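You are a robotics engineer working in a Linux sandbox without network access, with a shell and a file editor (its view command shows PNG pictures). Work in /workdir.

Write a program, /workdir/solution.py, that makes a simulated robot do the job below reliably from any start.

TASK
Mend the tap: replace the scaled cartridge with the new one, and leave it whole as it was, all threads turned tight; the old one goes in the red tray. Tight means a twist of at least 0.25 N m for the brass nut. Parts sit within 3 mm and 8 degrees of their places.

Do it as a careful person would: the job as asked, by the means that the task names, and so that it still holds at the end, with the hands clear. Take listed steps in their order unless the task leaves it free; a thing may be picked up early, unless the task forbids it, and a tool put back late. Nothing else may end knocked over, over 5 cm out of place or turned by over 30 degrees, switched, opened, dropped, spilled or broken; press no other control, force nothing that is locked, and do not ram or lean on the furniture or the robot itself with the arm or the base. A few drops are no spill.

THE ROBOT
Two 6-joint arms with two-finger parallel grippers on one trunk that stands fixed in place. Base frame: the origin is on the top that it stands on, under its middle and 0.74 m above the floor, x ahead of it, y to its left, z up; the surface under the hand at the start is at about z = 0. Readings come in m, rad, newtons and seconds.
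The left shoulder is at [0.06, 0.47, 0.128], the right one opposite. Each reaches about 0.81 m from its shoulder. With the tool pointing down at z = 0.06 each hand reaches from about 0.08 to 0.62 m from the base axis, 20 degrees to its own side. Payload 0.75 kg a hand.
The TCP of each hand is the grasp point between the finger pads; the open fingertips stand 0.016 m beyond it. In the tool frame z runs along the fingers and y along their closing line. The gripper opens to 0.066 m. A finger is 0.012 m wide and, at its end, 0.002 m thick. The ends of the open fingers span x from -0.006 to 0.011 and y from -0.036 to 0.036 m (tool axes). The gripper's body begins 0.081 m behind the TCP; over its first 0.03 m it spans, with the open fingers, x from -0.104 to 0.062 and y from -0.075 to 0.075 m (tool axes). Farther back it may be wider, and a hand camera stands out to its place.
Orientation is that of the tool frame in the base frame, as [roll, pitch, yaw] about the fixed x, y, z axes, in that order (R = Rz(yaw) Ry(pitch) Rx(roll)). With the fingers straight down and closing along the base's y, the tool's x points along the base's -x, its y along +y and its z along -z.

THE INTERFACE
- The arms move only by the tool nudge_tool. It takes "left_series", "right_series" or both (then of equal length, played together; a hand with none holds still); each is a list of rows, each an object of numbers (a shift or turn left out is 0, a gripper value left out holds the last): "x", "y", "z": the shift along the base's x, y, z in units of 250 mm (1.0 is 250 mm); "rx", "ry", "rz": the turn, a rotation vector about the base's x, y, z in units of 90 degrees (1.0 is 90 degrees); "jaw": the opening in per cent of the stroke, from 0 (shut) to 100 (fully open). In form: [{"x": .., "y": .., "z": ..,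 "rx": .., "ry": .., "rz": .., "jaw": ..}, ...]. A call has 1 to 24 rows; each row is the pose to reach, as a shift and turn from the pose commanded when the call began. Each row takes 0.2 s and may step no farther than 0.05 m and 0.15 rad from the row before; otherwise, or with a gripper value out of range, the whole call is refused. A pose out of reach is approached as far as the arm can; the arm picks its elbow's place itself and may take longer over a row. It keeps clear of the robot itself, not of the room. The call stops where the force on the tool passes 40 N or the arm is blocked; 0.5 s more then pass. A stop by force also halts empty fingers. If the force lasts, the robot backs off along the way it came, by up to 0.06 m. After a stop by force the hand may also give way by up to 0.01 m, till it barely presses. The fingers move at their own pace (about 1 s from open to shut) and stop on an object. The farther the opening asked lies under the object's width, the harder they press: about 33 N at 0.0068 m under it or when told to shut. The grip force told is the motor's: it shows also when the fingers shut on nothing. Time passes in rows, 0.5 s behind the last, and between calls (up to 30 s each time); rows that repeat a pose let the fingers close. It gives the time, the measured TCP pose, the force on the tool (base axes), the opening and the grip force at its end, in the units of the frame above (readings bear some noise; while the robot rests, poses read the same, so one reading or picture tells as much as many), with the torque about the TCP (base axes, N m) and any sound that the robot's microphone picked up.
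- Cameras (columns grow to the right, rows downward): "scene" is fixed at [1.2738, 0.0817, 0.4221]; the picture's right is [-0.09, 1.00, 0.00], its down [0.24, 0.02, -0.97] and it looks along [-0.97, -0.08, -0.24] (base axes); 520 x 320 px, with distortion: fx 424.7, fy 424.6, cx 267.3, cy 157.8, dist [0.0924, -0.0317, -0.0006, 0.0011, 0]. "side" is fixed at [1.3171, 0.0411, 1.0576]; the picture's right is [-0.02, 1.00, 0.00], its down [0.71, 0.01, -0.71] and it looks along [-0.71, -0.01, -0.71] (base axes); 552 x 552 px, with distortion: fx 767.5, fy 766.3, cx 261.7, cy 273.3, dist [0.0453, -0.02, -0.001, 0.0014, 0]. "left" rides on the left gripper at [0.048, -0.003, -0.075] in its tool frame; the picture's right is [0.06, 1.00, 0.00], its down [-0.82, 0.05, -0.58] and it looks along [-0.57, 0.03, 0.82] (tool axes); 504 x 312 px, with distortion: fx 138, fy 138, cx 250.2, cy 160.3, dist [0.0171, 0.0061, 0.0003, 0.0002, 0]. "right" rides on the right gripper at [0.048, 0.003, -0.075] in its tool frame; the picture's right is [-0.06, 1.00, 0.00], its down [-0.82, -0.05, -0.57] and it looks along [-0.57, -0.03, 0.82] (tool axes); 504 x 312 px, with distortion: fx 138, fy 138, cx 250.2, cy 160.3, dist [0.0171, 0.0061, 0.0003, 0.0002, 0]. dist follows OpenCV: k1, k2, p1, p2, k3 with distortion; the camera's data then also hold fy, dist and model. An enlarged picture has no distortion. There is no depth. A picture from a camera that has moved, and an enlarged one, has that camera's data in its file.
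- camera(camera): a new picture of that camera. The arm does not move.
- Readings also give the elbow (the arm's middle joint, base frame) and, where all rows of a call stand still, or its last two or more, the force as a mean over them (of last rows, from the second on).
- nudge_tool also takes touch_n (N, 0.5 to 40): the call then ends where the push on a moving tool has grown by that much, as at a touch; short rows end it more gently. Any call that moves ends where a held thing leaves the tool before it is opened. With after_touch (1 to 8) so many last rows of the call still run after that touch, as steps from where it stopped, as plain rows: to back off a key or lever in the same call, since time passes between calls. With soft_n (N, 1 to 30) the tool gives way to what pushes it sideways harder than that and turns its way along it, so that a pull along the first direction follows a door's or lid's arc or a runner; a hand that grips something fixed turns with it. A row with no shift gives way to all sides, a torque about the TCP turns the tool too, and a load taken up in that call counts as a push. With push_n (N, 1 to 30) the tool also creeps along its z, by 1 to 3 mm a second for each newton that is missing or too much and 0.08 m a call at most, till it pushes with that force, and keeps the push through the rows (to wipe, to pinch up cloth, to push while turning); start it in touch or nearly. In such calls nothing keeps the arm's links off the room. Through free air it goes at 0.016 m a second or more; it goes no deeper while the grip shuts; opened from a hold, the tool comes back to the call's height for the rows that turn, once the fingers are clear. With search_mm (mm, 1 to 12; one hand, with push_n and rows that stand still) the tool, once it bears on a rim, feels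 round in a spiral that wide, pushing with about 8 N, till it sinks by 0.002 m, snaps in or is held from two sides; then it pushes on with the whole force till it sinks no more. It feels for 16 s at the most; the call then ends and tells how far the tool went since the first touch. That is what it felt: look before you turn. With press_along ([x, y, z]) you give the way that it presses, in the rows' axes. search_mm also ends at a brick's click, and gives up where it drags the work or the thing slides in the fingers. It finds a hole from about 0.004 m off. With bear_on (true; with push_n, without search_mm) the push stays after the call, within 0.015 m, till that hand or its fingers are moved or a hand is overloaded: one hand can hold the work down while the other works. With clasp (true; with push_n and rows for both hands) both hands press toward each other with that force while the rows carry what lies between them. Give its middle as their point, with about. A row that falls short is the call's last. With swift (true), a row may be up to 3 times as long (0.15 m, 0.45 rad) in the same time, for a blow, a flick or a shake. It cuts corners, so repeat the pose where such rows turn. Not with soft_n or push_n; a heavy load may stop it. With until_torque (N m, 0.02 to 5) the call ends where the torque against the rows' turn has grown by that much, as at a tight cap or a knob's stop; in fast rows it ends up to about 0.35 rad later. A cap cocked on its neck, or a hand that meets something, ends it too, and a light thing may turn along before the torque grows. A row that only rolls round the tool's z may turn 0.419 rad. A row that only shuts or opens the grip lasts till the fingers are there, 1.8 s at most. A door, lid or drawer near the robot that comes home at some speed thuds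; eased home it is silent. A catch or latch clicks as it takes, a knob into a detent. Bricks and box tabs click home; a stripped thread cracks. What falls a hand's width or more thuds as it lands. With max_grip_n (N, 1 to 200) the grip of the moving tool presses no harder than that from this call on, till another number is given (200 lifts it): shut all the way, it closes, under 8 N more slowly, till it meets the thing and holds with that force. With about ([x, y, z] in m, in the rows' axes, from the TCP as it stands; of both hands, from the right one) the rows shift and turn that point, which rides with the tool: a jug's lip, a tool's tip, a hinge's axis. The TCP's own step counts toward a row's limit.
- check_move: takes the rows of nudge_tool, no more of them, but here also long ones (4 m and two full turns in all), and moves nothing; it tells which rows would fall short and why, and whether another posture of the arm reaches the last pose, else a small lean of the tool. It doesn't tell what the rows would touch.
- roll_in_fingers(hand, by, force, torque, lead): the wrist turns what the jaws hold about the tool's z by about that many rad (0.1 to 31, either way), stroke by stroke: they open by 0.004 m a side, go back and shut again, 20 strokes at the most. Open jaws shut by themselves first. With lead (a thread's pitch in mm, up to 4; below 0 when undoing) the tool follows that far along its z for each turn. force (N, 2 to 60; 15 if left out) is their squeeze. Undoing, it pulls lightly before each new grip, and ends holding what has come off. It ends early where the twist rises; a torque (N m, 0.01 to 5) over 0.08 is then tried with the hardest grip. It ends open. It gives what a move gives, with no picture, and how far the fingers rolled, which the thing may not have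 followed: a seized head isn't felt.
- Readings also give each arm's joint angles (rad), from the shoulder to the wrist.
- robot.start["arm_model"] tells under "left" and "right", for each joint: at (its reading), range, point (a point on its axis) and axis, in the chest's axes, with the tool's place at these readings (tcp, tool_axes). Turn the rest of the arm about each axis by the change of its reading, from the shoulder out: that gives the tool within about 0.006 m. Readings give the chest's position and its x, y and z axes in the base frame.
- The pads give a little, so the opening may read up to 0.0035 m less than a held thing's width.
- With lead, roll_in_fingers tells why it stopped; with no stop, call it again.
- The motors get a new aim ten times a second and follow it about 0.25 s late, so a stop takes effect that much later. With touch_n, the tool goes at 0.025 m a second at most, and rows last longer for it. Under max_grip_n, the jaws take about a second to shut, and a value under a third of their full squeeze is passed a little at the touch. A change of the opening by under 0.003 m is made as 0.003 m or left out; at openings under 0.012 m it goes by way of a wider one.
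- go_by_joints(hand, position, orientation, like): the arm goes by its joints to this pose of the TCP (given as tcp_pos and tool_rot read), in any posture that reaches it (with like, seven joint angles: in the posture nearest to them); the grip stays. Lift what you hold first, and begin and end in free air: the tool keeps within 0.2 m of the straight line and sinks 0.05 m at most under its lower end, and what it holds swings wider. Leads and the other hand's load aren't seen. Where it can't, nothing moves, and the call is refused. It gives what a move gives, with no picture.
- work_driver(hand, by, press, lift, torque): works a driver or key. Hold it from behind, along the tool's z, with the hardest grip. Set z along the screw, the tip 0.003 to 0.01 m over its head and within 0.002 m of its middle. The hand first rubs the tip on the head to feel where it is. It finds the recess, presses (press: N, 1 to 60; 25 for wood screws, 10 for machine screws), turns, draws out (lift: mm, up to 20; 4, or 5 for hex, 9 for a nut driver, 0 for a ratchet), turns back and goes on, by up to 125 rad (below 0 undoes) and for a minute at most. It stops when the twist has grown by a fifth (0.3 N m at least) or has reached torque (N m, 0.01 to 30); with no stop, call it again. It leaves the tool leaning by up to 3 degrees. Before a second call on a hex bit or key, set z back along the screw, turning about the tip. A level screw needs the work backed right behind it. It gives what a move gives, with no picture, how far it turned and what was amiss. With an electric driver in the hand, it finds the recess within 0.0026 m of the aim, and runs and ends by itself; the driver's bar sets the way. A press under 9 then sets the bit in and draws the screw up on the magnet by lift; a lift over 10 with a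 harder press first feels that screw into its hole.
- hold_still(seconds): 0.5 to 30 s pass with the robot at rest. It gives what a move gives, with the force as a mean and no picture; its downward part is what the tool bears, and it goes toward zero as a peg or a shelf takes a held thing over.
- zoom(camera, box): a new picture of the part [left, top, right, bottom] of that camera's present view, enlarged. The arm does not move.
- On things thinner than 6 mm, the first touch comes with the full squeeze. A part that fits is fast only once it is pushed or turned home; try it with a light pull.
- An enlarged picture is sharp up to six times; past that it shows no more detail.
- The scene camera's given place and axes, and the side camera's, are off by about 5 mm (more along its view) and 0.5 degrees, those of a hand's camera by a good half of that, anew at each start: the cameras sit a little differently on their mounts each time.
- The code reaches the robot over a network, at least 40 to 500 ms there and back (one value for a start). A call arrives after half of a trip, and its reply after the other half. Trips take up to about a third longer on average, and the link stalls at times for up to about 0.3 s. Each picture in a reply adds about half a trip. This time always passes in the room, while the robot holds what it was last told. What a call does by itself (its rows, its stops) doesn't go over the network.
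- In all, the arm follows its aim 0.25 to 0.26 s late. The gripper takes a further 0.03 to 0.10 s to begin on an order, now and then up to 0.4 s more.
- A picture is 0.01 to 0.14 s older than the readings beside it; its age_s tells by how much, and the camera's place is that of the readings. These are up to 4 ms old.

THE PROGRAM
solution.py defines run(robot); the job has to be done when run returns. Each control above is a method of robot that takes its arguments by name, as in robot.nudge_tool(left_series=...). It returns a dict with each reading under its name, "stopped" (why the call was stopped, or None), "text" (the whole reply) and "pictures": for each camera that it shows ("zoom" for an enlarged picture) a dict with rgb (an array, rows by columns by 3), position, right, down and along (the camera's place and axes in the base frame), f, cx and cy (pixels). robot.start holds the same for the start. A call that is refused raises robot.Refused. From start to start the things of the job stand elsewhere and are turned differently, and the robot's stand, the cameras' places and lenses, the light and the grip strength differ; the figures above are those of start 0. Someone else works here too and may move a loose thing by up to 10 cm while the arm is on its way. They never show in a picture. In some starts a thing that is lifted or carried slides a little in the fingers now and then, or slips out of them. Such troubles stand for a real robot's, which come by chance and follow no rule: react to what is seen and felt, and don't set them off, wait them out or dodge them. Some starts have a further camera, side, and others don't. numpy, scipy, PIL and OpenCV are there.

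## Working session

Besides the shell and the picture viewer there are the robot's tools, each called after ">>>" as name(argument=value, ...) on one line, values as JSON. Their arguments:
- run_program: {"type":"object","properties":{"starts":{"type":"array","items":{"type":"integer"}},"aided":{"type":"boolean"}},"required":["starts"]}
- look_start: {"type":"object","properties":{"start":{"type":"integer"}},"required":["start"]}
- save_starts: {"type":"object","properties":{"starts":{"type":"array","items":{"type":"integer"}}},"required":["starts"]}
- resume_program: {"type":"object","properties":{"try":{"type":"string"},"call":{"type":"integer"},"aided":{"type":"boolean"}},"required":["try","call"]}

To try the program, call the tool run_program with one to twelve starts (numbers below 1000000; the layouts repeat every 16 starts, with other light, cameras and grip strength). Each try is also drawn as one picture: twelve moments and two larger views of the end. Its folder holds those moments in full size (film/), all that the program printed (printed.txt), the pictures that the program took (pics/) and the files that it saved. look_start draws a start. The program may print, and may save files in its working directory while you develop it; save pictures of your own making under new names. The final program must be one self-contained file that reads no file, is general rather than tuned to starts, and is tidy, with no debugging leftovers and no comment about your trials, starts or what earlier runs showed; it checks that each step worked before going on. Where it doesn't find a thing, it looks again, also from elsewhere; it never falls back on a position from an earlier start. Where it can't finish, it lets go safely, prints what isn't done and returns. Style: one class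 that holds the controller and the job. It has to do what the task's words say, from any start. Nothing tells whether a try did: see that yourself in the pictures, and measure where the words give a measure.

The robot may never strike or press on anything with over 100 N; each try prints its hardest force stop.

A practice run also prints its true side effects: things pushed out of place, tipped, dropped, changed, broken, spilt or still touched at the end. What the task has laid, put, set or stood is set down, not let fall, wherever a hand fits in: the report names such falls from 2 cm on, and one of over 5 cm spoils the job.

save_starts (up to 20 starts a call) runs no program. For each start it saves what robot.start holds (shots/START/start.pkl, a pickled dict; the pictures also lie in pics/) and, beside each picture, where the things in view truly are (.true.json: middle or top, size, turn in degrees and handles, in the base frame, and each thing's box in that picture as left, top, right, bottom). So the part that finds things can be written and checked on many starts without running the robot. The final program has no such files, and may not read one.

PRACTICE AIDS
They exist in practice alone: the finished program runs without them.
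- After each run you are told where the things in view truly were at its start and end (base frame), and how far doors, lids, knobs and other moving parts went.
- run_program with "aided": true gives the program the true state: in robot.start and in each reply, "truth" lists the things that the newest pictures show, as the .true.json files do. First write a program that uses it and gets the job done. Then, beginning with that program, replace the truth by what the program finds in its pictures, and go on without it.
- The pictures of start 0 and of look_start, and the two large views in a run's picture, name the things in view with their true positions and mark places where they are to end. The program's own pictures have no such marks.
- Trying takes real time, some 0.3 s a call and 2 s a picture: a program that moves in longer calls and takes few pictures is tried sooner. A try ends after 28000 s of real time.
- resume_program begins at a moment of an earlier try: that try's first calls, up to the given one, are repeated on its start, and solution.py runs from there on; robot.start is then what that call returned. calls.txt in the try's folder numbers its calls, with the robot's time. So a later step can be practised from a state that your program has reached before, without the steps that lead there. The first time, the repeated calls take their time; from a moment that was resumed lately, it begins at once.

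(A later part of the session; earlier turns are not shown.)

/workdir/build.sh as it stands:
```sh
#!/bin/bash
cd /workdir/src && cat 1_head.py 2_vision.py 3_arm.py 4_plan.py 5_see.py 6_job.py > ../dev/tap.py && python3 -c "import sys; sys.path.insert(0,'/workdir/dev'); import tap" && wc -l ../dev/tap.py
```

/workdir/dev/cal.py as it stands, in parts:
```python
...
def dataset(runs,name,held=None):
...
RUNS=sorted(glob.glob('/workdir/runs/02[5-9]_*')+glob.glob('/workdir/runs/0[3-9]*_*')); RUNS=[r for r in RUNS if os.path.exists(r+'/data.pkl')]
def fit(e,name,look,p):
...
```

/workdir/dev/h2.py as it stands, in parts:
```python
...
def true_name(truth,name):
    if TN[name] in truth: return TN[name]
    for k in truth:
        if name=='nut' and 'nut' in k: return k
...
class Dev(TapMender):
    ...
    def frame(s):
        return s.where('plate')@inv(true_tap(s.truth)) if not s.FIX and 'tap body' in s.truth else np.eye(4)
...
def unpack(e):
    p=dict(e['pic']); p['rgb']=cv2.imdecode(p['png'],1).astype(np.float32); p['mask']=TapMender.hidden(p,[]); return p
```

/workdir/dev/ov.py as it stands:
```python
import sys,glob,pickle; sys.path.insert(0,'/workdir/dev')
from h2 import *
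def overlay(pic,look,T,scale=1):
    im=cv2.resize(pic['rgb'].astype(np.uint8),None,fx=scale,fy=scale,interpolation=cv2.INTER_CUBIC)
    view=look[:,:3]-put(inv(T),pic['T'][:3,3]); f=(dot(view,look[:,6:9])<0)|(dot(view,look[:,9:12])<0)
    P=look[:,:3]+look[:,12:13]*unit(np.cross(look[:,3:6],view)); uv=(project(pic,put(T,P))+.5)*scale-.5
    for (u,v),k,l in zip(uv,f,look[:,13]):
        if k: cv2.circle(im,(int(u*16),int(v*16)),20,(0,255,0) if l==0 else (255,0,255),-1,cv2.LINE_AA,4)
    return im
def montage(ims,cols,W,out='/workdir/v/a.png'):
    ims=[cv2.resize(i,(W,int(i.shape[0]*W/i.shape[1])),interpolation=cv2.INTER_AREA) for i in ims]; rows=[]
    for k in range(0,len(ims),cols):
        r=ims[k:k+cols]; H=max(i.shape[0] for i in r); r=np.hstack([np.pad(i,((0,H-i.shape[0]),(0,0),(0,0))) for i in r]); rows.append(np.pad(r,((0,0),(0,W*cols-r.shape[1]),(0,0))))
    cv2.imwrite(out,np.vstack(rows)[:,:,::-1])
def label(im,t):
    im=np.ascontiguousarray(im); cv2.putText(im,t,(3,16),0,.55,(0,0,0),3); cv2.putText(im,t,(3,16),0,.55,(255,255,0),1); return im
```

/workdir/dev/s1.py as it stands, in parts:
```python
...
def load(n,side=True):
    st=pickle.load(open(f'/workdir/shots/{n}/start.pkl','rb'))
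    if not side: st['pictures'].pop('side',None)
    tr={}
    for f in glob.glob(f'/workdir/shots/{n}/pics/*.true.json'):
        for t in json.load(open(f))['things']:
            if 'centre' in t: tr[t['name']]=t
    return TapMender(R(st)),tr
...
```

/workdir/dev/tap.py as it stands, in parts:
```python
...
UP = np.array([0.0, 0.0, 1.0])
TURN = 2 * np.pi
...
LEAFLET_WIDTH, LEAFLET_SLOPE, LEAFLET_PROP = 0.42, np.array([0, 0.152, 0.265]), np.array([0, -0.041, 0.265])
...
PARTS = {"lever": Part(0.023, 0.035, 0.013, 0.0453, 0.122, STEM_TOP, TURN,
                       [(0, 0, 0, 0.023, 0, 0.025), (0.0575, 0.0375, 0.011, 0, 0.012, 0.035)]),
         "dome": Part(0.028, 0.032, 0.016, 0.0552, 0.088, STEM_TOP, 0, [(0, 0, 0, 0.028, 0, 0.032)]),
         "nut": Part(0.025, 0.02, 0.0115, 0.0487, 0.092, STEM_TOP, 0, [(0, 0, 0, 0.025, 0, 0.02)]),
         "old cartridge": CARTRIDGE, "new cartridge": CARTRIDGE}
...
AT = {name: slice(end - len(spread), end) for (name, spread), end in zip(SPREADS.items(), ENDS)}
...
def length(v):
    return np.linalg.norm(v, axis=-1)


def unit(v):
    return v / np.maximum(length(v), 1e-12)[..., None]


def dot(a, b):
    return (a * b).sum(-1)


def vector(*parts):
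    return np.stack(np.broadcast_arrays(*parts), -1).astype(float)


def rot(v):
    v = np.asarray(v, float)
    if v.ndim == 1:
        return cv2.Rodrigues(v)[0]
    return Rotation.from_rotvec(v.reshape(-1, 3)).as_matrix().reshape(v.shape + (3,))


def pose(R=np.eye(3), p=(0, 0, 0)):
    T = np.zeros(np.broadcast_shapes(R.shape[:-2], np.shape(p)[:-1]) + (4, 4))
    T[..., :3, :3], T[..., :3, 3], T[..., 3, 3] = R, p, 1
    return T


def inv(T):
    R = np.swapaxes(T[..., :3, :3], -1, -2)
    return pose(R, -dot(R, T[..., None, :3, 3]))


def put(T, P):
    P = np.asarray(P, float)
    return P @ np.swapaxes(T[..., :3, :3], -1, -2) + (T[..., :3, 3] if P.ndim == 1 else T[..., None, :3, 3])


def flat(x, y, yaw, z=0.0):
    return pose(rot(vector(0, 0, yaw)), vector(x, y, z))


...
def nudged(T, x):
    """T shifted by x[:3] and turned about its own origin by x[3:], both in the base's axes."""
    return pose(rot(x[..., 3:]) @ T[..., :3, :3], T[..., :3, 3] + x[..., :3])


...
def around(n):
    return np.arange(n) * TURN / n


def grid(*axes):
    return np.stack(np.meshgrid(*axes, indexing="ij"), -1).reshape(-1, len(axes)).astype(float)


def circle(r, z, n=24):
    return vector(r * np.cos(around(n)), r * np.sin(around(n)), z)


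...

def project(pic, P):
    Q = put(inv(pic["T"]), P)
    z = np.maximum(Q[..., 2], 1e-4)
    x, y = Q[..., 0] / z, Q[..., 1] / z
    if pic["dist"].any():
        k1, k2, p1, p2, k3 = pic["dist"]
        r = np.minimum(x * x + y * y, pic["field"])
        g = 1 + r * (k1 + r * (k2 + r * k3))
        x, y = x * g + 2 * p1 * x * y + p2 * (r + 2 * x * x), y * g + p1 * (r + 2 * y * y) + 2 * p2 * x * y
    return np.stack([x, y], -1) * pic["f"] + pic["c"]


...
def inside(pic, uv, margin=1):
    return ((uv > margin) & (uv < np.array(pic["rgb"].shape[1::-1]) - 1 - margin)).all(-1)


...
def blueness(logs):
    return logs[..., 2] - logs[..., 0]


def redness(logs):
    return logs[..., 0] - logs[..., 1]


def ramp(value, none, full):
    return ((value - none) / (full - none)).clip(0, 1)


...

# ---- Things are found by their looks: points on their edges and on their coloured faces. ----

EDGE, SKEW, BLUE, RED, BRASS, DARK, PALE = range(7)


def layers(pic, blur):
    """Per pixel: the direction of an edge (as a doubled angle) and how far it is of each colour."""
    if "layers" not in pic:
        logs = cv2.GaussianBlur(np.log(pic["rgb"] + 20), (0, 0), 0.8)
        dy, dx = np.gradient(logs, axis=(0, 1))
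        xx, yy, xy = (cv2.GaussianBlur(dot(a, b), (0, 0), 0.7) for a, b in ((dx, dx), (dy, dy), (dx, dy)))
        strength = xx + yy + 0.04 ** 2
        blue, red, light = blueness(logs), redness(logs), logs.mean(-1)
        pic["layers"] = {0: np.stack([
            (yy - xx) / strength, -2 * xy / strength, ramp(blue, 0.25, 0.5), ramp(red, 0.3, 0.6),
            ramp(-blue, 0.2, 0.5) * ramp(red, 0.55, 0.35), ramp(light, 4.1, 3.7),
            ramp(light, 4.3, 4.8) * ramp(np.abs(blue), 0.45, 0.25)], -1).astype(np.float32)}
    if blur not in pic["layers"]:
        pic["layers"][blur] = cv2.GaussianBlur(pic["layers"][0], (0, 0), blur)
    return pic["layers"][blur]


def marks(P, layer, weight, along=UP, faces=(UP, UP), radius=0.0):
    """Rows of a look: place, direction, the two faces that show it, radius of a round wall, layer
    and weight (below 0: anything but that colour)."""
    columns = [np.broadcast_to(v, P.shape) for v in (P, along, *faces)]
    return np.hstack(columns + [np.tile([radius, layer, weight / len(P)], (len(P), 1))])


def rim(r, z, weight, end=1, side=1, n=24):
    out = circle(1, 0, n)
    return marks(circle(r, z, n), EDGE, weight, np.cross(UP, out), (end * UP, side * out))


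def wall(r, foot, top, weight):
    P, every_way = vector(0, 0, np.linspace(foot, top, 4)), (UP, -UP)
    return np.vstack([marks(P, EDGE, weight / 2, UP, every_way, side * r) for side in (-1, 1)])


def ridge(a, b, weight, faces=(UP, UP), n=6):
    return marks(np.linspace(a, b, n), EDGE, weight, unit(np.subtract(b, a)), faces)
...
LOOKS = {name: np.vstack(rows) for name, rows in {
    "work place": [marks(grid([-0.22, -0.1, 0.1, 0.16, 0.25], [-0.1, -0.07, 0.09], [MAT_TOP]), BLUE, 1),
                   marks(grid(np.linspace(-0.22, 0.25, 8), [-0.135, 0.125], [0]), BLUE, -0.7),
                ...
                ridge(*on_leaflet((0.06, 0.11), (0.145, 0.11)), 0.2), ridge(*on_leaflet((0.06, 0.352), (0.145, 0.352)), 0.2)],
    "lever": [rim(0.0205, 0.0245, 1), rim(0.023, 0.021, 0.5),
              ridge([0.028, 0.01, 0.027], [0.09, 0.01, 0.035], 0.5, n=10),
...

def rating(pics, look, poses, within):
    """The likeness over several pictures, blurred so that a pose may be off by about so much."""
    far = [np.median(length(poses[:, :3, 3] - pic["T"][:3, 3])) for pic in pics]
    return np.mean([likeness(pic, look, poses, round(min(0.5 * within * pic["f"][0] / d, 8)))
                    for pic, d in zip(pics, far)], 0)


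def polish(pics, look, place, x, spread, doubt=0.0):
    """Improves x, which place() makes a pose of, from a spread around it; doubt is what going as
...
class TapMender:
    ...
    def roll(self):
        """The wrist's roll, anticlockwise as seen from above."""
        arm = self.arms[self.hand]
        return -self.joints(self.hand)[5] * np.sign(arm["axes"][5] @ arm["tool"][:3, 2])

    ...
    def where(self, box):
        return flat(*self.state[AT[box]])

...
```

```bash
cd /workdir/dev && cat > d1.py <<'EOF'
from ov import *
def drops(runs=None):
    out={}
    for r in runs or sorted(glob.glob('/workdir/runs/030_*')):
        for e in pickle.load(open(r+'/data.pkl','rb')):
            if e['tag'].startswith('drop '): out.setdefault((r.split('start')[1],e['tag'][5:]),[]).append(e)
    out.pop(('45','old cartridge'),0)
    return out
if __name__=='__main__':
    D=drops(); ims=[]
    for a in sys.argv[1:]:
        run,name,ks=a.split(':'); Z=[e for e in D[run,name] if e['kind']=='zoom']
        for k in ks.split(','):
            e=Z[int(k)]; im=unpack(e)['rgb'].astype(np.uint8); h,w=im.shape[:2]
            if h>.7*w: im=im[h//2-int(.31*w):h//2+int(.31*w)]
            ims.append(label(im,f"{run} {name} {e['pic']['camera']} {k}"))
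    montage(ims,3,620)
EOF
python3 d1.py 38:lever:0,-1,-2 42:lever:-1,-2,0 35:dome:-1,0 32:dome:-1 45:nut:-1 35:nut:-1 45:lever:0
```

```text
(no output)
```

View /workdir/v/a.png

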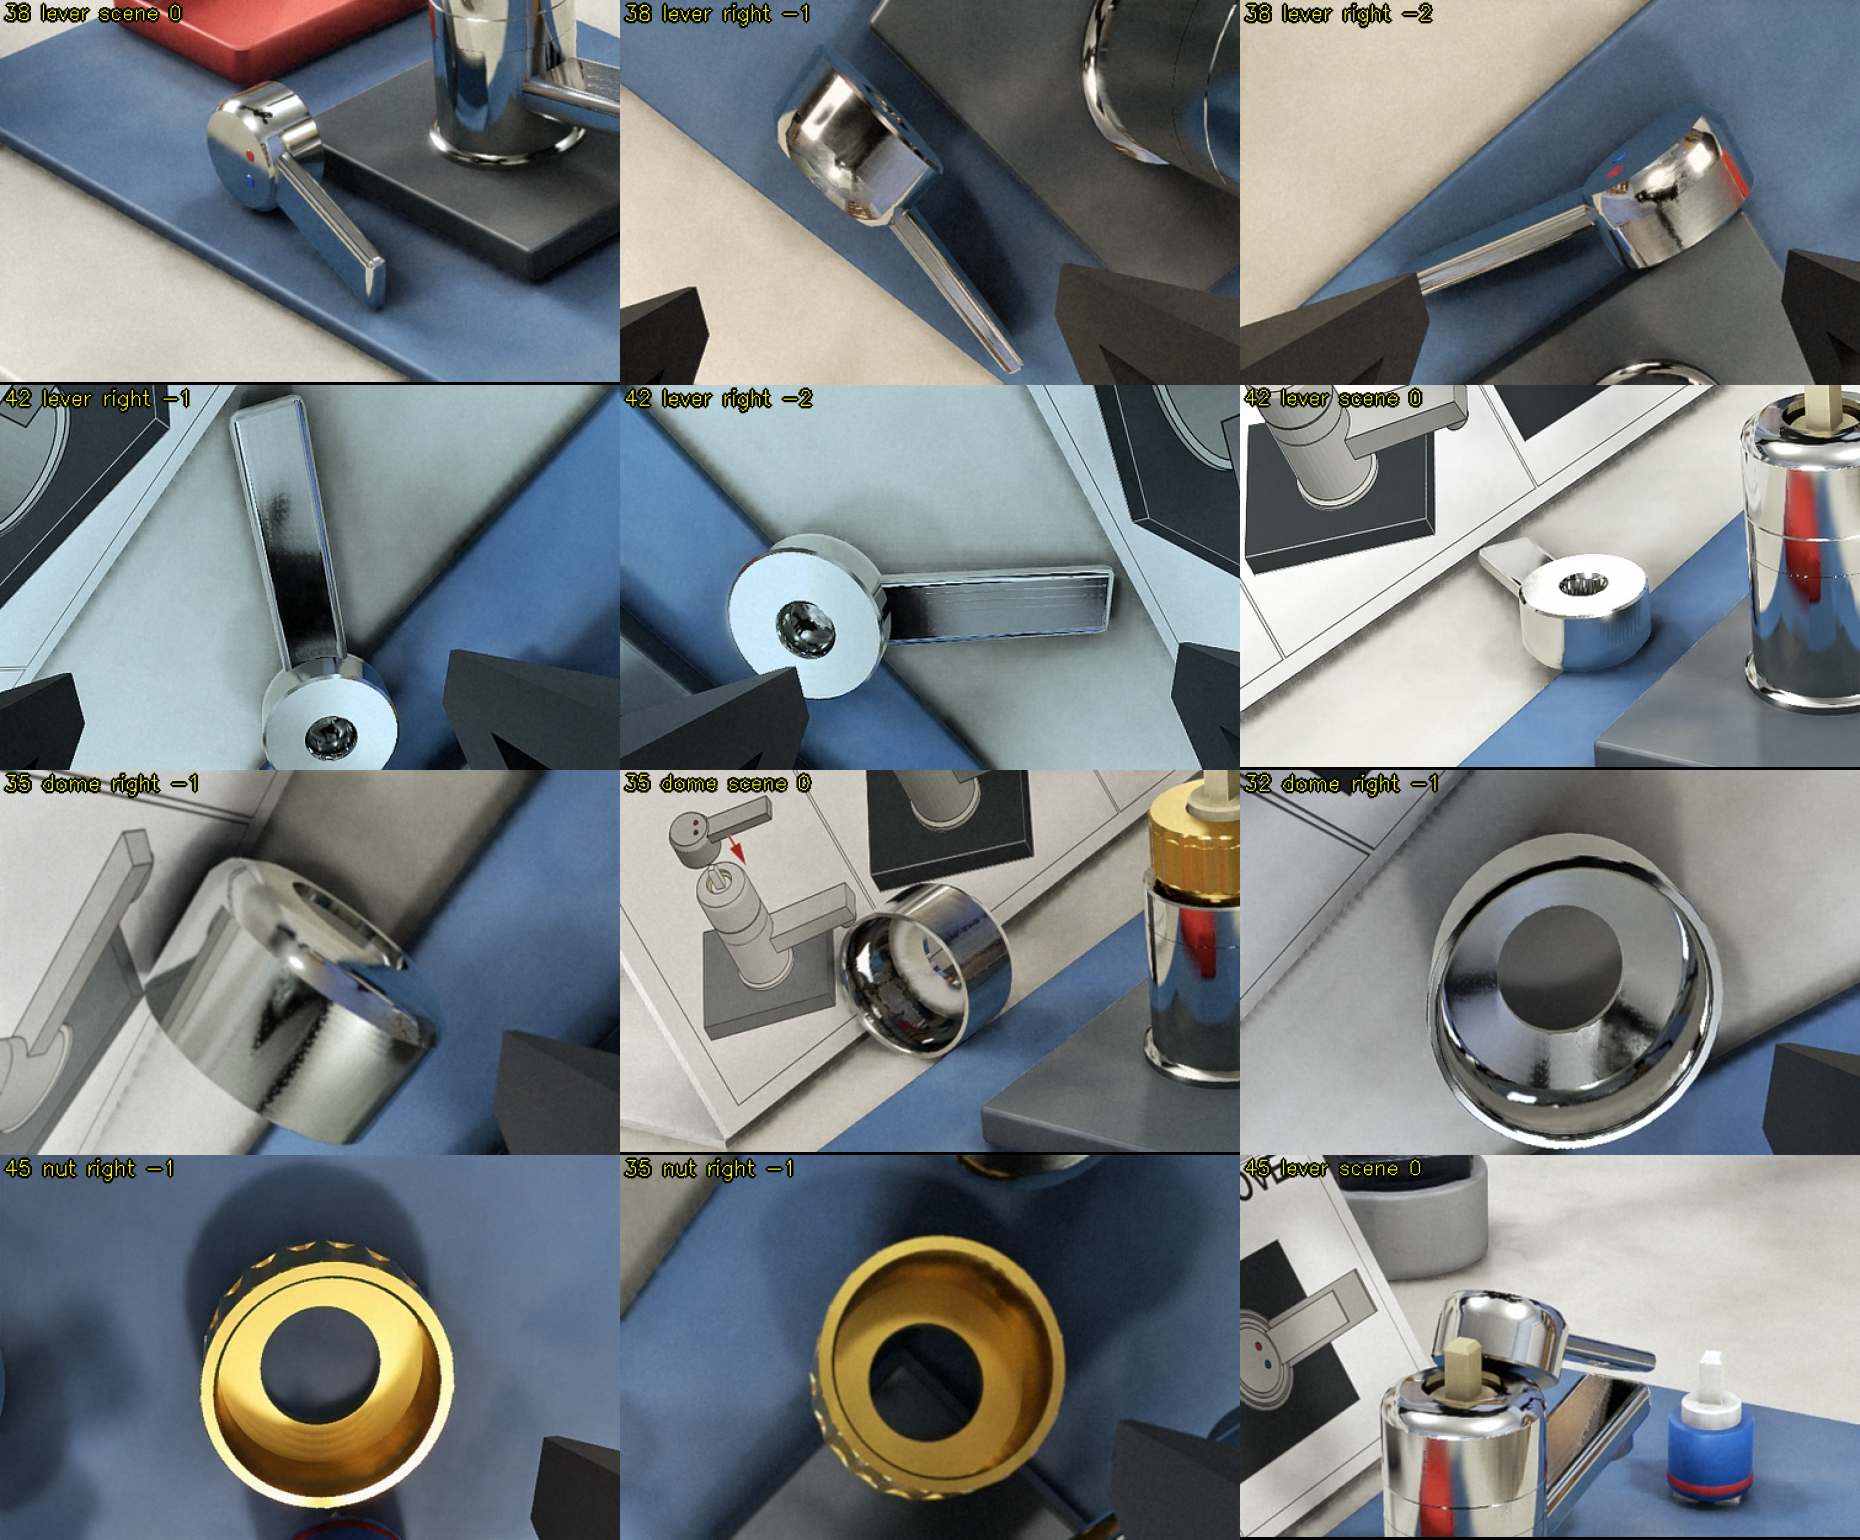

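```bash
cd /workdir && cp -r src src_v1 && cp dev/tap.py dev/tap_v1.py && python3 - <<'EOF'
p='src/2_vision.py'; s=open(p).read()
a=s.index('# ---- Things are found by their looks')
s=s[:a]+'''# ---- Things are found by their looks: points on their edges and on their coloured faces. ----

EDGE, SKEW, BLUE, VIVID, RED, BRASS, DARK, PALE = range(8)


def layers(pic, blur):
    """Per pixel: the direction of an edge (as a doubled angle) and how far it is of each colour."""
    if "layers" not in pic:
        logs = cv2.GaussianBlur(np.log(pic["rgb"] + 20), (0, 0), 0.8)
        dy, dx = np.gradient(logs, axis=(0, 1))
        xx, yy, xy = (cv2.GaussianBlur(dot(a, b), (0, 0), 0.7) for a, b in ((dx, dx), (dy, dy), (dx, dy)))
        strength = xx + yy + 0.04 ** 2
        blue, red, light = blueness(logs), redness(logs), logs.mean(-1)
        pic["layers"] = {0: np.stack([
            (xx - yy) / strength, 2 * xy / strength, ramp(blue, 0.25, 0.5), ramp(logs[..., 2] - logs[..., 1], 0.3, 0.45),
            ramp(red, 0.3, 0.6), ramp(-blue, 0.2, 0.5) * ramp(red, 0.55, 0.35), ramp(light, 4.1, 3.7),
            ramp(light, 4.3, 4.8) * ramp(np.abs(blue), 0.45, 0.25)], -1).astype(np.float32)}
    if blur not in pic["layers"]:
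        pic["layers"][blur] = cv2.GaussianBlur(pic["layers"][0], (0, 0), blur)
    return pic["layers"][blur]


def marks(P, layer, weight, along=UP, faces=(UP, UP), cone=0.0):
    """Rows of a look: place, direction, two faces of which one must face the eye within a cone (its
    cosine), layer and weight (below 0: anything but that colour)."""
    columns = [np.broadcast_to(v, P.shape) for v in (P, along, *faces)]
    return np.hstack(columns + [np.tile([cone, layer, weight / len(P)], (len(P), 1))])


def slanted(slope, n):
    """Directions all round, rising by that angle."""
    return circle(np.cos(slope), np.sin(slope), n)


def rim(r, z, weight, slopes=(0, 1.57), cone=0.0, n=24):
    """A round edge between two faces whose normals rise by these angles."""
    return marks(circle(r, z, n), EDGE, weight, np.cross(UP, circle(1, 0, n)), [slanted(a, n) for a in slopes], cone)


def curve(profile, weight, n=32):
    """A smooth round face (r, z, slope), which shows as an edge where the view grazes it; it has no direction."""
    return np.vstack([marks(circle(r, z, n), EDGE, 8 * weight / len(profile), 0, [slanted(a, n)] * 2) for r, z, a in profile])


def wall(r, foot, top, weight):
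    return curve([(r, z, 0) for z in np.linspace(foot, top, 4)], weight)


def shoulder_curve(r, z, radius, weight):
    """The rounded edge of that radius between a wall at r and a top at z."""
    return curve([(r - radius * (1 - np.cos(a)), z - radius * (1 - np.sin(a)), a) for a in (0.25, 0.55, 0.85, 1.15)], weight)


def ridge(a, b, weight, faces=(UP, UP), n=6):
    return marks(np.linspace(a, b, n), EDGE, weight, unit(np.subtract(b, a)), faces)


def bar(T, half, weights, n=6):
    """The edges of a box at T, with a weight for those along each of its axes."""
    rows = []
    for k, weight in enumerate(weights):
        along, a, b = np.roll(T[:3, :3].T * np.array(half)[:, None], -k, 0)
        for u, v in grid([-1, 1], [-1, 1]):
            middle = T[:3, 3] + u * a + v * b
            rows += [ridge(middle - 0.8 * along, middle + 0.8 * along, weight, (u * unit(a), v * unit(b)), n if k == 0 else 3)]
    return np.vstack(rows)


def face(layer, r, z, weight, slope=1.57, n=12):
    return marks(circle(r, z, n), layer, weight, faces=[slanted(slope, n)] * 2, cone=0.15)


def cartridge_look(body):
    stem = pose(rot([0, -TURN / 4, 0]), [0, 0, 0.052])
    return [rim(0.0119, 0.0414, 1), rim(0.012, 0.035, 0.5, (0.6, 0.6), 0.5), rim(0.0172, 0.0346, 1), rim(0.0172, 0.0044, 0.7, (0, -1.57)),
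            rim(0.0177, 0.007, 0.3, (0, 0)), rim(0.0177, 0.011, 0.3, (0, 0)), wall(0.0175, 0.013, 0.032, 0.7),
            bar(stem, [0.009, 0.0045, 0.0045], [0.2], 4), face(body, 0.015, 0.035, 0.4), face(body, 0.0175, 0.022, 1, 0)]


def on_leaflet(*spots):
    """Points given by how far they lie along the leaflet (m) and up it (0 to 1)."""
    return np.array([[x + 0.004, -0.003, 0] + up * LEAFLET_SLOPE for x, up in spots])


LOOKS = {name: np.vstack(rows) for name, rows in {
'''+s[s.index('    "work place": [marks'):s.index('    "lever": [rim(0.0205')]+'''    "lever": [rim(0.0195, 0.025, 0.7, (1.57, 1.57)), shoulder_curve(0.023, 0.025, 0.005, 0.4), wall(0.023, 0.002, 0.019, 0.5),
              rim(0.0227, 0.0005, 1, (0, -1.57)), rim(0.0082, 0, 0.5, (-1.57, -1.57), 0.2),
              bar(pose(rot([0, -0.14, 0]), [0.059, 0, 0.0265]), [0.036, 0.01, 0.0035], [0.5, 0.07], 10),
              marks(np.array([[0.009, 0.006, 0.025]]), RED, 0.1, cone=0.2)],
    "dome": [rim(0.014, 0.032, 1, (1.57, 1.57), 0.1), rim(0.028, 0.024, 0.7, (0, 0.3)), shoulder_curve(0.028, 0.031, 0.008, 0.6),
             wall(0.028, 0.002, 0.022, 0.5), rim(0.028, 0, 1, (0, -1.57)), rim(0.0265, 0, 0.6, (-1.57, -1.57), 0.2),
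             rim(0.014, 0.029, 0.7, (-1.83, -1.83), 0.78)],
    "nut": [rim(0.0127, 0.02, 1, (1.57, 1.57), 0.1), rim(0.024, 0.02, 1), wall(0.025, 0.003, 0.017, 0.4), rim(0.0245, 0, 1, (0, -1.57)),
            rim(0.022, 0, 0.6, (-1.57, -1.57), 0.2), rim(0.0127, 0.0165, 0.8, (-1.9, -1.9), 0.68),
            face(BRASS, 0.018, 0.02, 0.6), face(BRASS, 0.023, 0, 0.6, -1.57), face(BRASS, 0.025, 0.01, 0.5, 0)],
    "old cartridge": cartridge_look(BRASS),
    "new cartridge": cartridge_look(VIVID) + [face(PALE, 0.009, 0.042, 0.4), face(RED, 0.0177, 0.009, 0.5, 0)],
}.items()}


def visible(look, eyes):
    """How much each mark of a look counts for eyes at these places in its frame."""
    P = look[:, :3]
    far = np.sqrt(dot(eyes, eyes)[:, None] - 2 * eyes @ P.T + dot(P, P))
    facing = np.maximum(*[eyes @ n.T - dot(n, P) for n in (look[:, 6:9], look[:, 9:12])]) / far
    smooth = ~look[:, 3:6].any(1)
    return np.where(smooth, 1.6 - 10 * np.abs(facing), 8 * (facing - look[:, 12])).clip(0, 1) * np.abs(look[:, 14])


def likeness(pic, look, poses, blur=0):
    """How well the picture shows a thing of that look at each pose: 0 for chance, 1 at best."""
    if len(poses) > 600:
        return np.concatenate([likeness(pic, look, part, blur) for part in np.array_split(poses, len(poses) // 500 + 1)])
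    look, T = look.astype(np.float32), (inv(pic["T"]) @ poses).astype(np.float32)
    weights = visible(look, -dot(np.swapaxes(T[:, :3, :3], 1, 2), T[:, None, :3, 3]))
    i, j = np.nonzero(weights)
    smooth, layer = ~look[:, 3:6].any(1), look[j, 13].astype(int)
    Q = (T[:, :3, :3] @ look[:, :3].T + T[:, :3, 3:])[i, :, j]
    A = (T[:, :3, :3] @ np.where(smooth[:, None], look[:, 6:9], look[:, 3:6]).T)[i, :, j]
    nx, ny = np.where(smooth[j], A.T[:2], np.cross(Q, A).T[:2])
    uv = through_lens(pic, Q)
    seen = inside(pic, uv)
    u, v = (uv + 0.5).astype(int).T * seen
    weight, maps = weights[i, j] * seen * (pic["mask"][v, u] == 0), layers(pic, blur)
    value = maps[v, u, layer]
    value = np.where(layer == EDGE, (value * (nx * nx - ny * ny) + maps[v, u, SKEW] * 2 * nx * ny) / (nx * nx + ny * ny + 1e-12), value)
    value = np.where(look[j, 14] < 0, 1 - value, value)
    total, shown = (np.bincount(i, w, len(poses)) for w in (weight * value, weight))
    return total / np.maximum(shown, 0.8 * weights.sum(1) + 1e-9)


'''+s[s.index('def rating(pics'):]
s=s.replace('''def project(pic, P):
    Q = put(inv(pic["T"]), P)
''','''def project(pic, P):
    return through_lens(pic, put(inv(pic["T"]), P))


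def through_lens(pic, Q):
''')
open(p,'w').write(s)
EOF
./build.sh; cd dev; python3 - <<'EOF'
import re
s=open('ov.py').read()
a=s.index('    view=look'); b=s.index('    return im\ndef montage')
s=s[:a]+'''    w=visible(look,put(inv(T),pic['T'][:3,3])[None])[0]/np.abs(look[:,14]); uv=(project(pic,put(T,look[:,:3]))+.5)*scale-.5
    for (u,v),k,l in zip(uv,w,look[:,13]):
        if k>.4 and abs(u)<3000 and abs(v)<3000: cv2.circle(im,(int(u*16),int(v*16)),20,(0,255,0) if l==0 else (255,0,255),-1,cv2.LINE_AA,4)
'''+s[b:]
open('ov.py','w').write(s)
EOF
cat > d2.py <<'EOF'
# fit true poses of the dropped parts (multi-view), starting from the truth's centre and tilt
from d1 import *
from scipy.spatial.transform import Rotation as Rot
import time
def middle(name): return np.array([.0365 if name=='lever' else 0,0,PARTS[name].height/2])
def jolt(T,c,step,arm,rng):
    x=rng.normal(size=(len(T),6))*np.repeat([step,step/arm],3); return nudged(T@pose(p=c),x)@pose(p=-c)
def truefit(key):
    run,name=key; E=D[key]; Z=[e for e in E if e['kind']=='zoom']; t=Z[-1]['truth'][true_name(Z[-1]['truth'],name)]; c=middle(name); look=LOOKS[name]
    pics=[unpack(e) for e in Z]; rng=np.random.default_rng(0); g=grid(around(48),around(48) if name=='lever' else around(16)[:4] if 'cart' in name else [0])
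    R=rot(vector(0,0,g[:,0]))@rot([0,np.radians(t['tilt']),0])@rot(vector(0,0,g[:,1])); T=pose(R,np.array(t['centre']))@pose(p=-c)
    T=T[np.argsort(-rating(pics,look,T,.003))[:6]]; best=[]
    for T0 in T:
        pl=lambda x:nudged(T0@pose(p=c),x)@pose(p=-c); s,x=polish(pics,look,pl,np.zeros(6),np.array([.0015]*3+[.05]*3),.002); best.append((s,pl(x)))
    s,T0=max(best,key=lambda b:b[0]); per=[]
    for p in pics:
        pl=lambda x:nudged(T0@pose(p=c),x)@pose(p=-c); s1,x=polish([p],look,pl,np.zeros(6),np.array([.001]*3+[.02]*3),.004); per.append((s1,pl(x)))
    print(run,name,'%.2f'%s,'err',(put(T0,c)-t['centre'])*1e3,'tilt',t['tilt'],round(np.degrees(np.arccos(T0[2,2]))),' '.join(f"{p['camera'][:2]}{a[0]:.2f}" for p,a in zip(pics,per)),flush=True)
    return T0,per
D=drops()
if __name__=='__main__':
    from multiprocessing import Pool
    K=sorted(D,key=lambda k:k[1]); R=Pool(2).map(truefit,K,chunksize=20); pickle.dump(dict(zip(K,R)),open('/workdir/dev/dropfit.pkl','wb'))
EOF
export OMP_NUM_THREADS=1 OPENBLAS_NUM_THREADS=1; time python3 d2.py | sort -k2,3
```

```text
1522 ../dev/tap.py
32 dome 0.63 err [-0.3  1.1  0.2] tilt 180 179 sc0.49 si0.79 ri0.88 ri0.90 ri0.90
42 dome 0.67 err [ 1.  -2.3 -0.3] tilt 45 46 sc0.75 si0.84 ri0.77 ri0.74 ri0.71
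45 dome 0.67 err [1.  0.6 0.4] tilt 0 1 sc0.22 si0.80 ri0.87 ri0.85 ri0.86
35 dome 0.69 err [ 0.6 -0.5  0.6] tilt 90 90 sc0.86 si0.77 ri0.67 ri0.74 ri0.72
38 dome 0.77 err [ 0.3 -0.5 -0.7] tilt 162 162 sc0.85 si0.87 ri0.88 ri0.87 ri0.80
37 dome 0.78 err [ 0.2 -0.9 -0.6] tilt 157 156 sc0.86 si0.87 ri0.78 ri0.82 ri0.79
35 lever 0.52 err [ 0.8  0.4 -0.9] tilt 0 2 sc0.35 si0.75 ri0.62 ri0.62 ri0.72
38 lever 0.59 err [ 0.3  1.1 -1.2] tilt 90 90 sc0.70 si0.64 ri0.71 ri0.67 ri0.70
32 lever 0.60 err [ 0.8  0.2 -1. ] tilt 9 9 sc0.60 si0.57 ri0.65 ri0.75 ri0.66
36 lever 0.61 err [ 0.3  0.3 -0.9] tilt 0 1 sc0.73 si0.46 ri0.71 ri0.73 ri0.73
34 lever 0.63 err [-0.2 -0.5 -1.4] tilt 0 1 sc0.73 si0.52 ri0.68 ri0.76 ri0.74
37 lever 0.66 err [ 0.7 -0.6 -0.9] tilt 0 1 sc0.72 si0.73 ri0.76 ri0.69 ri0.71
45 lever 0.67 err [ 1.  -0.1 -1.3] tilt 37 37 sc0.55 si0.73 ri0.75 ri0.74 ri0.82
42 lever 0.70 err [ 1.1 -0.8 -0.1] tilt 178 178 sc0.61 si0.73 ri0.77 ri0.78 ri0.79
32 new cartridge 0.68 err [2.5 1.1 0.5] tilt 0 1 sc0.62 si0.65 ri0.77 ri0.76 ri0.75
42 new cartridge 0.18 err [ 0.6 -1.2 -0.6] tilt 0 3 sc0.09 si0.02 ri0.01 ri0.43 ri0.41
32 nut 0.61 err [1.1 0.3 1.1] tilt 0 1 sc0.17 si0.42 ri0.91 ri0.89 ri0.92
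35 nut 0.69 err [0.4 0.2 1. ] tilt 147 148 sc0.16 si0.76 ri0.90 ri0.88 ri0.89
45 nut 0.69 err [1.1 0.8 0.8] tilt 180 179 sc0.35 si0.62 ri0.92 ri0.92 ri0.85
38 nut 0.71 err [ 0.8 -0.3  1.7] tilt 0 0 sc0.71 si0.77 ri0.86 ri0.88 ri0.86
42 nut 0.74 err [ 1.  -1.2  1.1] tilt 0 1 sc0.33 si0.89 ri0.90 ri0.89 ri0.85
37 nut 0.75 err [ 0.1 -0.1  1.3] tilt 9 9 sc0.74 si0.85 ri0.88 ri0.87 ri0.86
32 old cartridge 0.65 err [ 0.2 -1.1 -0.1] tilt 0 0 sc0.60 si0.63 ri0.77 ri0.71 ri0.73
35 old cartridge 0.67 err [ 1.3 -1.1 -0. ] tilt 0 0 sc0.63 si0.76 ri0.74 ri0.69 ri0.72
42 old cartridge 0.59 err [ 2.4 -0.6  0.1] tilt 0 0 sc0.58 si0.63 ri0.70 ri0.61 ri0.64
real	0m42.759s
user	0m47.898s
sys	0m1.313s
```

```bash
cd /workdir/dev && cat > d3.py <<'EOF'
from d2 import *
from cal import dataset,RUNS,fit
src=open('/workdir/src/2_vision.py').read(); a=src.index('for name, rows in {')+18; ROWS=eval(src[a:src.index('}.items()}')+1],vars(tap))
F=pickle.load(open('dropfit.pkl','rb'))
def one(name):
    S=[]; look=LOOKS[name]; c=middle(name)
    for key,(T0,per) in F.items():
        if key[1]==name:
            for e,(s,T) in zip([e for e in D[key] if e['kind']=='zoom'],per):
                if s>.55: S.append((unpack(e),T))
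    N=[e for e in dataset([r for r in RUNS if '030' not in r],name) if e['true']['tilt']<=2 and e['tag'][:4] in('exam','hold')]
    for e in N[::max(1,len(N)//30)]:
        p=unpack(e); s,T,x=fit(e,name,look,p)
        if s>.45: S.append((p,T))
    out=f'{name} {len(S)}\n'; g=grid(np.arange(-6,7)*.00025,np.arange(-8,9)*.00025)
    feats=[]
    for k,r in enumerate(ROWS[name]):
        if name=='lever' and k==5: feats+=[(f'5.{i}',r[i*10:i*10+10]) for i in range(4)]+[(f'5.{i+4}',r[40+i*3:43+i*3]) for i in range(8)]
        else: feats.append((k,r))
    for k,r in feats:
        bar_=str(k).startswith('5.'); acc=np.zeros(len(g)); W=0
        for p,T in S:
            w=visible(r,put(inv(T),p['T'][:3,3])[None])[0]; uv=project(p,put(T,r[:,:3])); ok=inside(p,uv); ok[ok]=p['mask'][uv[ok,1].astype(int),uv[ok,0].astype(int)]==0
            w=w*ok
            if w.sum()<1e-3: continue
            q=r[w>0]; rad=unit(q[:,:3]*[1,1,0]) if not bar_ else np.array([1.,0,0]) if int(k[2:])>=4 and int(k[2:])<8 else np.sign(q[:,1:2])*[0,1,0]
            for i,(dr,dz) in enumerate(g):
                if r[0,13]==EDGE or i==len(g)//2:
                    q2=q.copy(); q2[:,:3]+=dr*rad+dz*UP; acc[i]+=w.sum()*likeness(p,q2,T[None])[0]
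            W+=w.sum()
        acc/=W+1e-9; b=(acc-.004*length(g*1e3)).argmax(); out+=f'   {k} r{length(r[0,:2])*1e3:.1f} z{r[0,2]*1e3:.1f} w{W/len(S):.2f} now {acc[len(g)//2]:.2f}'+(f' best {acc[b]:.2f} {g[b,0]*1e3:+.2f} {g[b,1]*1e3:+.2f}\n' if r[0,13]==EDGE else ' colour\n')
    return out
if __name__=='__main__':
    from multiprocessing import Pool
    print(''.join(Pool(2).map(one,sys.argv[1:],1)))
EOF
export OMP_NUM_THREADS=1 OPENBLAS_NUM_THREADS=1; time python3 d3.py lever dome nut 'new cartridge' 'old cartridge'
```

```text
multiprocessing.pool.RemoteTraceback: 
"""
Traceback (most recent call last):
  File "/workdir/dev/d3.py", line 31, in one
    acc/=W+1e-9; b=(acc-.004*length(g*1e3)).argmax(); out+=f'   {k} r{length(r[0,:2])*1e3:.1f} z{r[0,2]*1e3:.1f} w{W/len(S):.2f} now {acc[len(g)//2]:.2f}'+(f' best {acc[b]:.2f} {g[b,0]*1e3:+.2f} {g[b,1]*1e3:+.2f}\n' if r[0,13]==EDGE else ' colour\n')
                                                                             ~^^^^^^
IndexError: index 0 is out of bounds for axis 0 with size 0
"""

The above exception was the direct cause of the following exception:

Traceback (most recent call last):
  File "/workdir/dev/d3.py", line 35, in <module>
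    print(''.join(Pool(2).map(one,sys.argv[1:],1)))
                  ~~~~~~~~~~~^^^^^^^^^^^^^^^^^^^^
IndexError: index 0 is out of bounds for axis 0 with size 0

real	0m50.106s
user	1m22.251s
sys	0m2.784s
```

```bash
cd /workdir/dev && sed -i 's/for i in range(8)\]/for i in range(4)]/' d3.py; export OMP_NUM_THREADS=1 OPENBLAS_NUM_THREADS=1; time python3 d3.py lever dome nut 'new cartridge' 'old cartridge'
```

```text
lever 59
   0 r19.5 z25.0 w0.56 now 0.75 best 0.78 +0.25 +0.00
   1 r22.8 z21.2 w0.30 now 0.67 best 0.75 -1.25 +0.75
   2 r23.0 z2.0 w0.67 now 0.66 best 0.66 +0.00 +0.00
   3 r22.7 z0.5 w0.36 now 0.57 best 0.57 +0.00 +0.00
   4 r8.2 z0.0 w0.04 now 0.69 best 0.77 +0.75 -0.50
   5.0 r32.5 z19.0 w0.12 now 0.86 best 0.87 +0.00 +0.50
   5.1 r31.6 z25.9 w0.36 now 0.84 best 0.86 +0.00 -0.75
   5.2 r32.5 z19.0 w0.22 now 0.82 best 0.82 -0.25 +0.00
   5.3 r31.6 z25.9 w0.34 now 0.87 best 0.88 -0.25 -0.50
   5.4 r25.1 z18.0 w0.04 now 0.05 best 0.07 -1.50 -0.50
   5.5 r95.5 z28.1 w0.01 now 0.63 best 0.63 -0.25 +0.00
   5.6 r24.2 z24.9 w0.07 now -0.35 best -0.10 -1.50 -0.50
   5.7 r94.5 z35.0 w0.03 now 0.69 best 0.70 +0.00 +0.25
   6 r10.8 z25.0 w0.08 now 1.00 colour
dome 69
   0 r14.0 z32.0 w0.73 now 0.88 best 0.88 +0.00 +0.00
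   1 r28.0 z24.0 w0.26 now 0.79 best 0.80 +0.00 +0.25
   2 r27.8 z25.0 w0.43 now 0.83 best 0.83 +0.00 +0.00
   3 r28.0 z2.0 w0.57 now 0.74 best 0.74 +0.00 +0.00
   4 r28.0 z0.0 w0.38 now 0.83 best 0.83 +0.00 +0.00
   5 r26.5 z0.0 w0.14 now 0.89 best 0.89 +0.00 +0.00
   6 r14.0 z29.0 w0.08 now 0.91 best 0.94 -0.25 -0.25
nut 70
   0 r12.7 z20.0 w0.89 now 0.95 best 0.95 +0.00 +0.00
   1 r24.0 z20.0 w0.77 now 0.86 best 0.86 +0.00 +0.00
   2 r25.0 z3.0 w0.42 now 0.76 best 0.76 +0.00 +0.00
   3 r24.5 z0.0 w0.34 now 0.78 best 0.79 +0.25 +0.00
   4 r22.0 z0.0 w0.07 now 0.92 best 0.92 +0.25 +0.00
   5 r12.7 z16.5 w0.07 now 0.90 best 0.90 +0.00 +0.00
   6 r18.0 z20.0 w0.53 now 0.94 colour
   7 r23.0 z0.0 w0.07 now 0.93 colour
   8 r25.0 z10.0 w0.09 now 0.61 colour
new cartridge 35
   0 r11.9 z41.4 w0.69 now 0.67 best 0.68 +0.00 -0.25
   1 r12.0 z35.0 w0.19 now 0.89 best 0.94 +0.00 -0.75
   2 r17.2 z34.6 w0.75 now 0.61 best 0.62 -0.25 +0.00
   3 r17.2 z4.4 w0.21 now 0.86 best 0.93 -0.25 +2.00
   4 r17.7 z7.0 w0.09 now 0.91 best 0.94 -0.75 +0.50
   5 r17.7 z11.0 w0.09 now 0.93 best 0.95 -0.25 +0.25
   6 r17.5 z13.0 w1.08 now 0.81 best 0.81 +0.00 +0.00
   7 r6.4 z44.8 w0.20 now 0.51 best 0.51 +0.00 +0.00
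   8 r15.0 z35.0 w0.30 now 0.61 colour
   9 r17.5 z22.0 w0.14 now 0.88 colour
   10 r9.0 z42.0 w0.25 now 0.94 colour
   11 r17.7 z9.0 w0.06 now 0.95 colour
old cartridge 39
   0 r11.9 z41.4 w0.70 now 0.67 best 0.67 +0.00 +0.00
   1 r12.0 z35.0 w0.19 now 0.61 best 0.62 +0.00 -0.25
   2 r17.2 z34.6 w0.76 now 0.62 best 0.62 -0.25 +0.00
   3 r17.2 z4.4 w0.20 now 0.86 best 0.91 -0.25 +1.00
   4 r17.7 z7.0 w0.09 now 0.89 best 0.94 -0.25 +0.75
   5 r17.7 z11.0 w0.09 now 0.92 best 0.93 -0.25 +0.25
   6 r17.5 z13.0 w0.97 now 0.80 best 0.81 +0.25 -0.25
   7 r6.4 z44.8 w0.22 now 0.55 best 0.55 +0.00 +0.00
   8 r15.0 z35.0 w0.32 now 0.44 colour
   9 r17.5 z22.0 w0.21 now 0.69 colour

real	0m48.372s
user	1m21.764s
sys	0m2.702s
```

```bash
cd /workdir && python3 - <<'EOF'
p='src/2_vision.py'; s=open(p).read()
a=s.index('def bar(T'); b=s.index('def face(')
s=s[:a]+'''def bar(T, half, weight, n):
    """The long edges of a box at T, and those of its far end."""
    x, y, z = T[:3, :3].T * np.array(half)[:, None]
    rows = []
    for a, b in ((y, z), (z, -y), (-y, -z), (-z, y)):
        rows += [ridge(T[:3, 3] + a + b - 0.8 * x, T[:3, 3] + a + b + 0.8 * x, weight, unit(np.array([a, b])), n),
                 ridge(T[:3, 3] + x + a - 0.6 * b, T[:3, 3] + x + a + 0.6 * b, weight * length(b) / half[0], unit(np.array([a, x])), 3)]
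    return np.vstack(rows)


'''+s[b:]
a=s.index('def cartridge_look'); b=s.index('def on_leaflet')
s=s[:a]+'''def cartridge_look(body):
    return [rim(0.0119, 0.0412, 1), rim(0.012, 0.0345, 0.6, (0.6, 0.6), 0.5), rim(0.017, 0.0346, 1),
            rim(0.0172, 0.0046, 0.5, (0, -1.57)), rim(0.0174, 0.0076, 0.4, (0, 0)), rim(0.0174, 0.0112, 0.4, (0, 0)),
            wall(0.0175, 0.013, 0.032, 0.6), bar(pose(rot([0, -TURN / 4, 0]), 0.0523 * UP), [0.009, 0.0045, 0.0045], 0.2, 4),
            face(body, 0.015, 0.035, 0.4), face(body, 0.0175, 0.022, 1.5, 0)]


'''+s[b:]
a=s.index('    "lever": [rim('); b=s.index('    "dome": [rim(')
s=s[:a]+'''    "lever": [rim(0.0197, 0.025, 0.9, (0.6, 1.57)), rim(0.0228, 0.0205, 0.4, (0, 0.6)), wall(0.023, 0.002, 0.018, 0.4),
              rim(0.0227, 0.0005, 0.9, (0, -1.57)), rim(0.009, 0, 0.6, (-1.57, -1.57), 0.2),
              bar(pose(rot([0, -0.14, 0]), [0.059, 0, 0.0265]), [0.036, 0.0099, 0.003], 0.5, 10),
              marks(np.array([[0.009, 0.006, 0.025]]), RED, 0.1, cone=0.2)],
'''+s[b:]
a=s.index('def shoulder_curve'); b=s.index('def ridge')
s=s[:a]+s[b:]
s=s.replace('shoulder_curve(0.028, 0.031, 0.008, 0.6),','wall(0.028, 0.002, 0.022, 0.5),').replace('''             wall(0.028, 0.002, 0.022, 0.5), rim(0.028, 0, 1,''','''             curve([(0.02 + 0.008 * np.cos(a), 0.023 + 0.008 * np.sin(a), a) for a in (0.25, 0.55, 0.85, 1.15)], 0.6),
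             rim(0.028, 0, 1,''').replace('rim(0.014, 0.029, 0.7','rim(0.0138, 0.0288, 0.7').replace('rim(0.0245, 0, 1,','rim(0.0247, 0, 1,').replace('rim(0.022, 0, 0.6','rim(0.0222, 0, 0.6').replace('0.3, 0.45),\n','0.28, 0.42),\n')
open(p,'w').write(s)
EOF
./build.sh; cd dev; cat > d4.py <<'EOF'
from d2 import *
from scipy.optimize import minimize
S=[]
for key,E in D.items():
    for e in E:
        if e['kind']=='zoom' and key[1] in('lever','nut','dome'):
            t=e['truth'][true_name(e['truth'],key[1])]; P=flat(*e['state'][AT['plate']])
            if length(put(inv(P),t['centre'])[:2]-[.06,0])<.075 and not(key[1]=='lever' and t['centre'][2]>.06): S.append((unpack(e),P))
print(len(S))
def look(x): return bar(pose(rot([0,-x[0],0]),[.08,0,x[1]]),[x[2],x[3],x[4]],1,14)
rng=np.random.default_rng(0); x=np.array([.15,.07,.045,.016,.009]); sd=np.array([.1,.008,.004,.003,.003])
for it in range(14):
    X=x+sd*rng.normal(size=(80,5)); b=round(6*.75**it); sc=np.array([np.mean([likeness(p,look(y),P[None],b)[0] for p,P in S]) for y in X]); B=X[np.argsort(-sc)[:10]]; sd=.3*sd+.7*np.sqrt(((B-x)**2).mean(0)); x=B.mean(0)
print(sc.max(),x*1e3)
montage([overlay(p,look(x),P) for p,P in S[::max(1,len(S)//6)][:6]],3,520)
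EOF
export OMP_NUM_THREADS=1 OPENBLAS_NUM_THREADS=1; python3 d4.py
```

```text
1517 ../dev/tap.py
15
0.44558513919558435 [168.7  68.7  42.5  13.6  -0. ]
```

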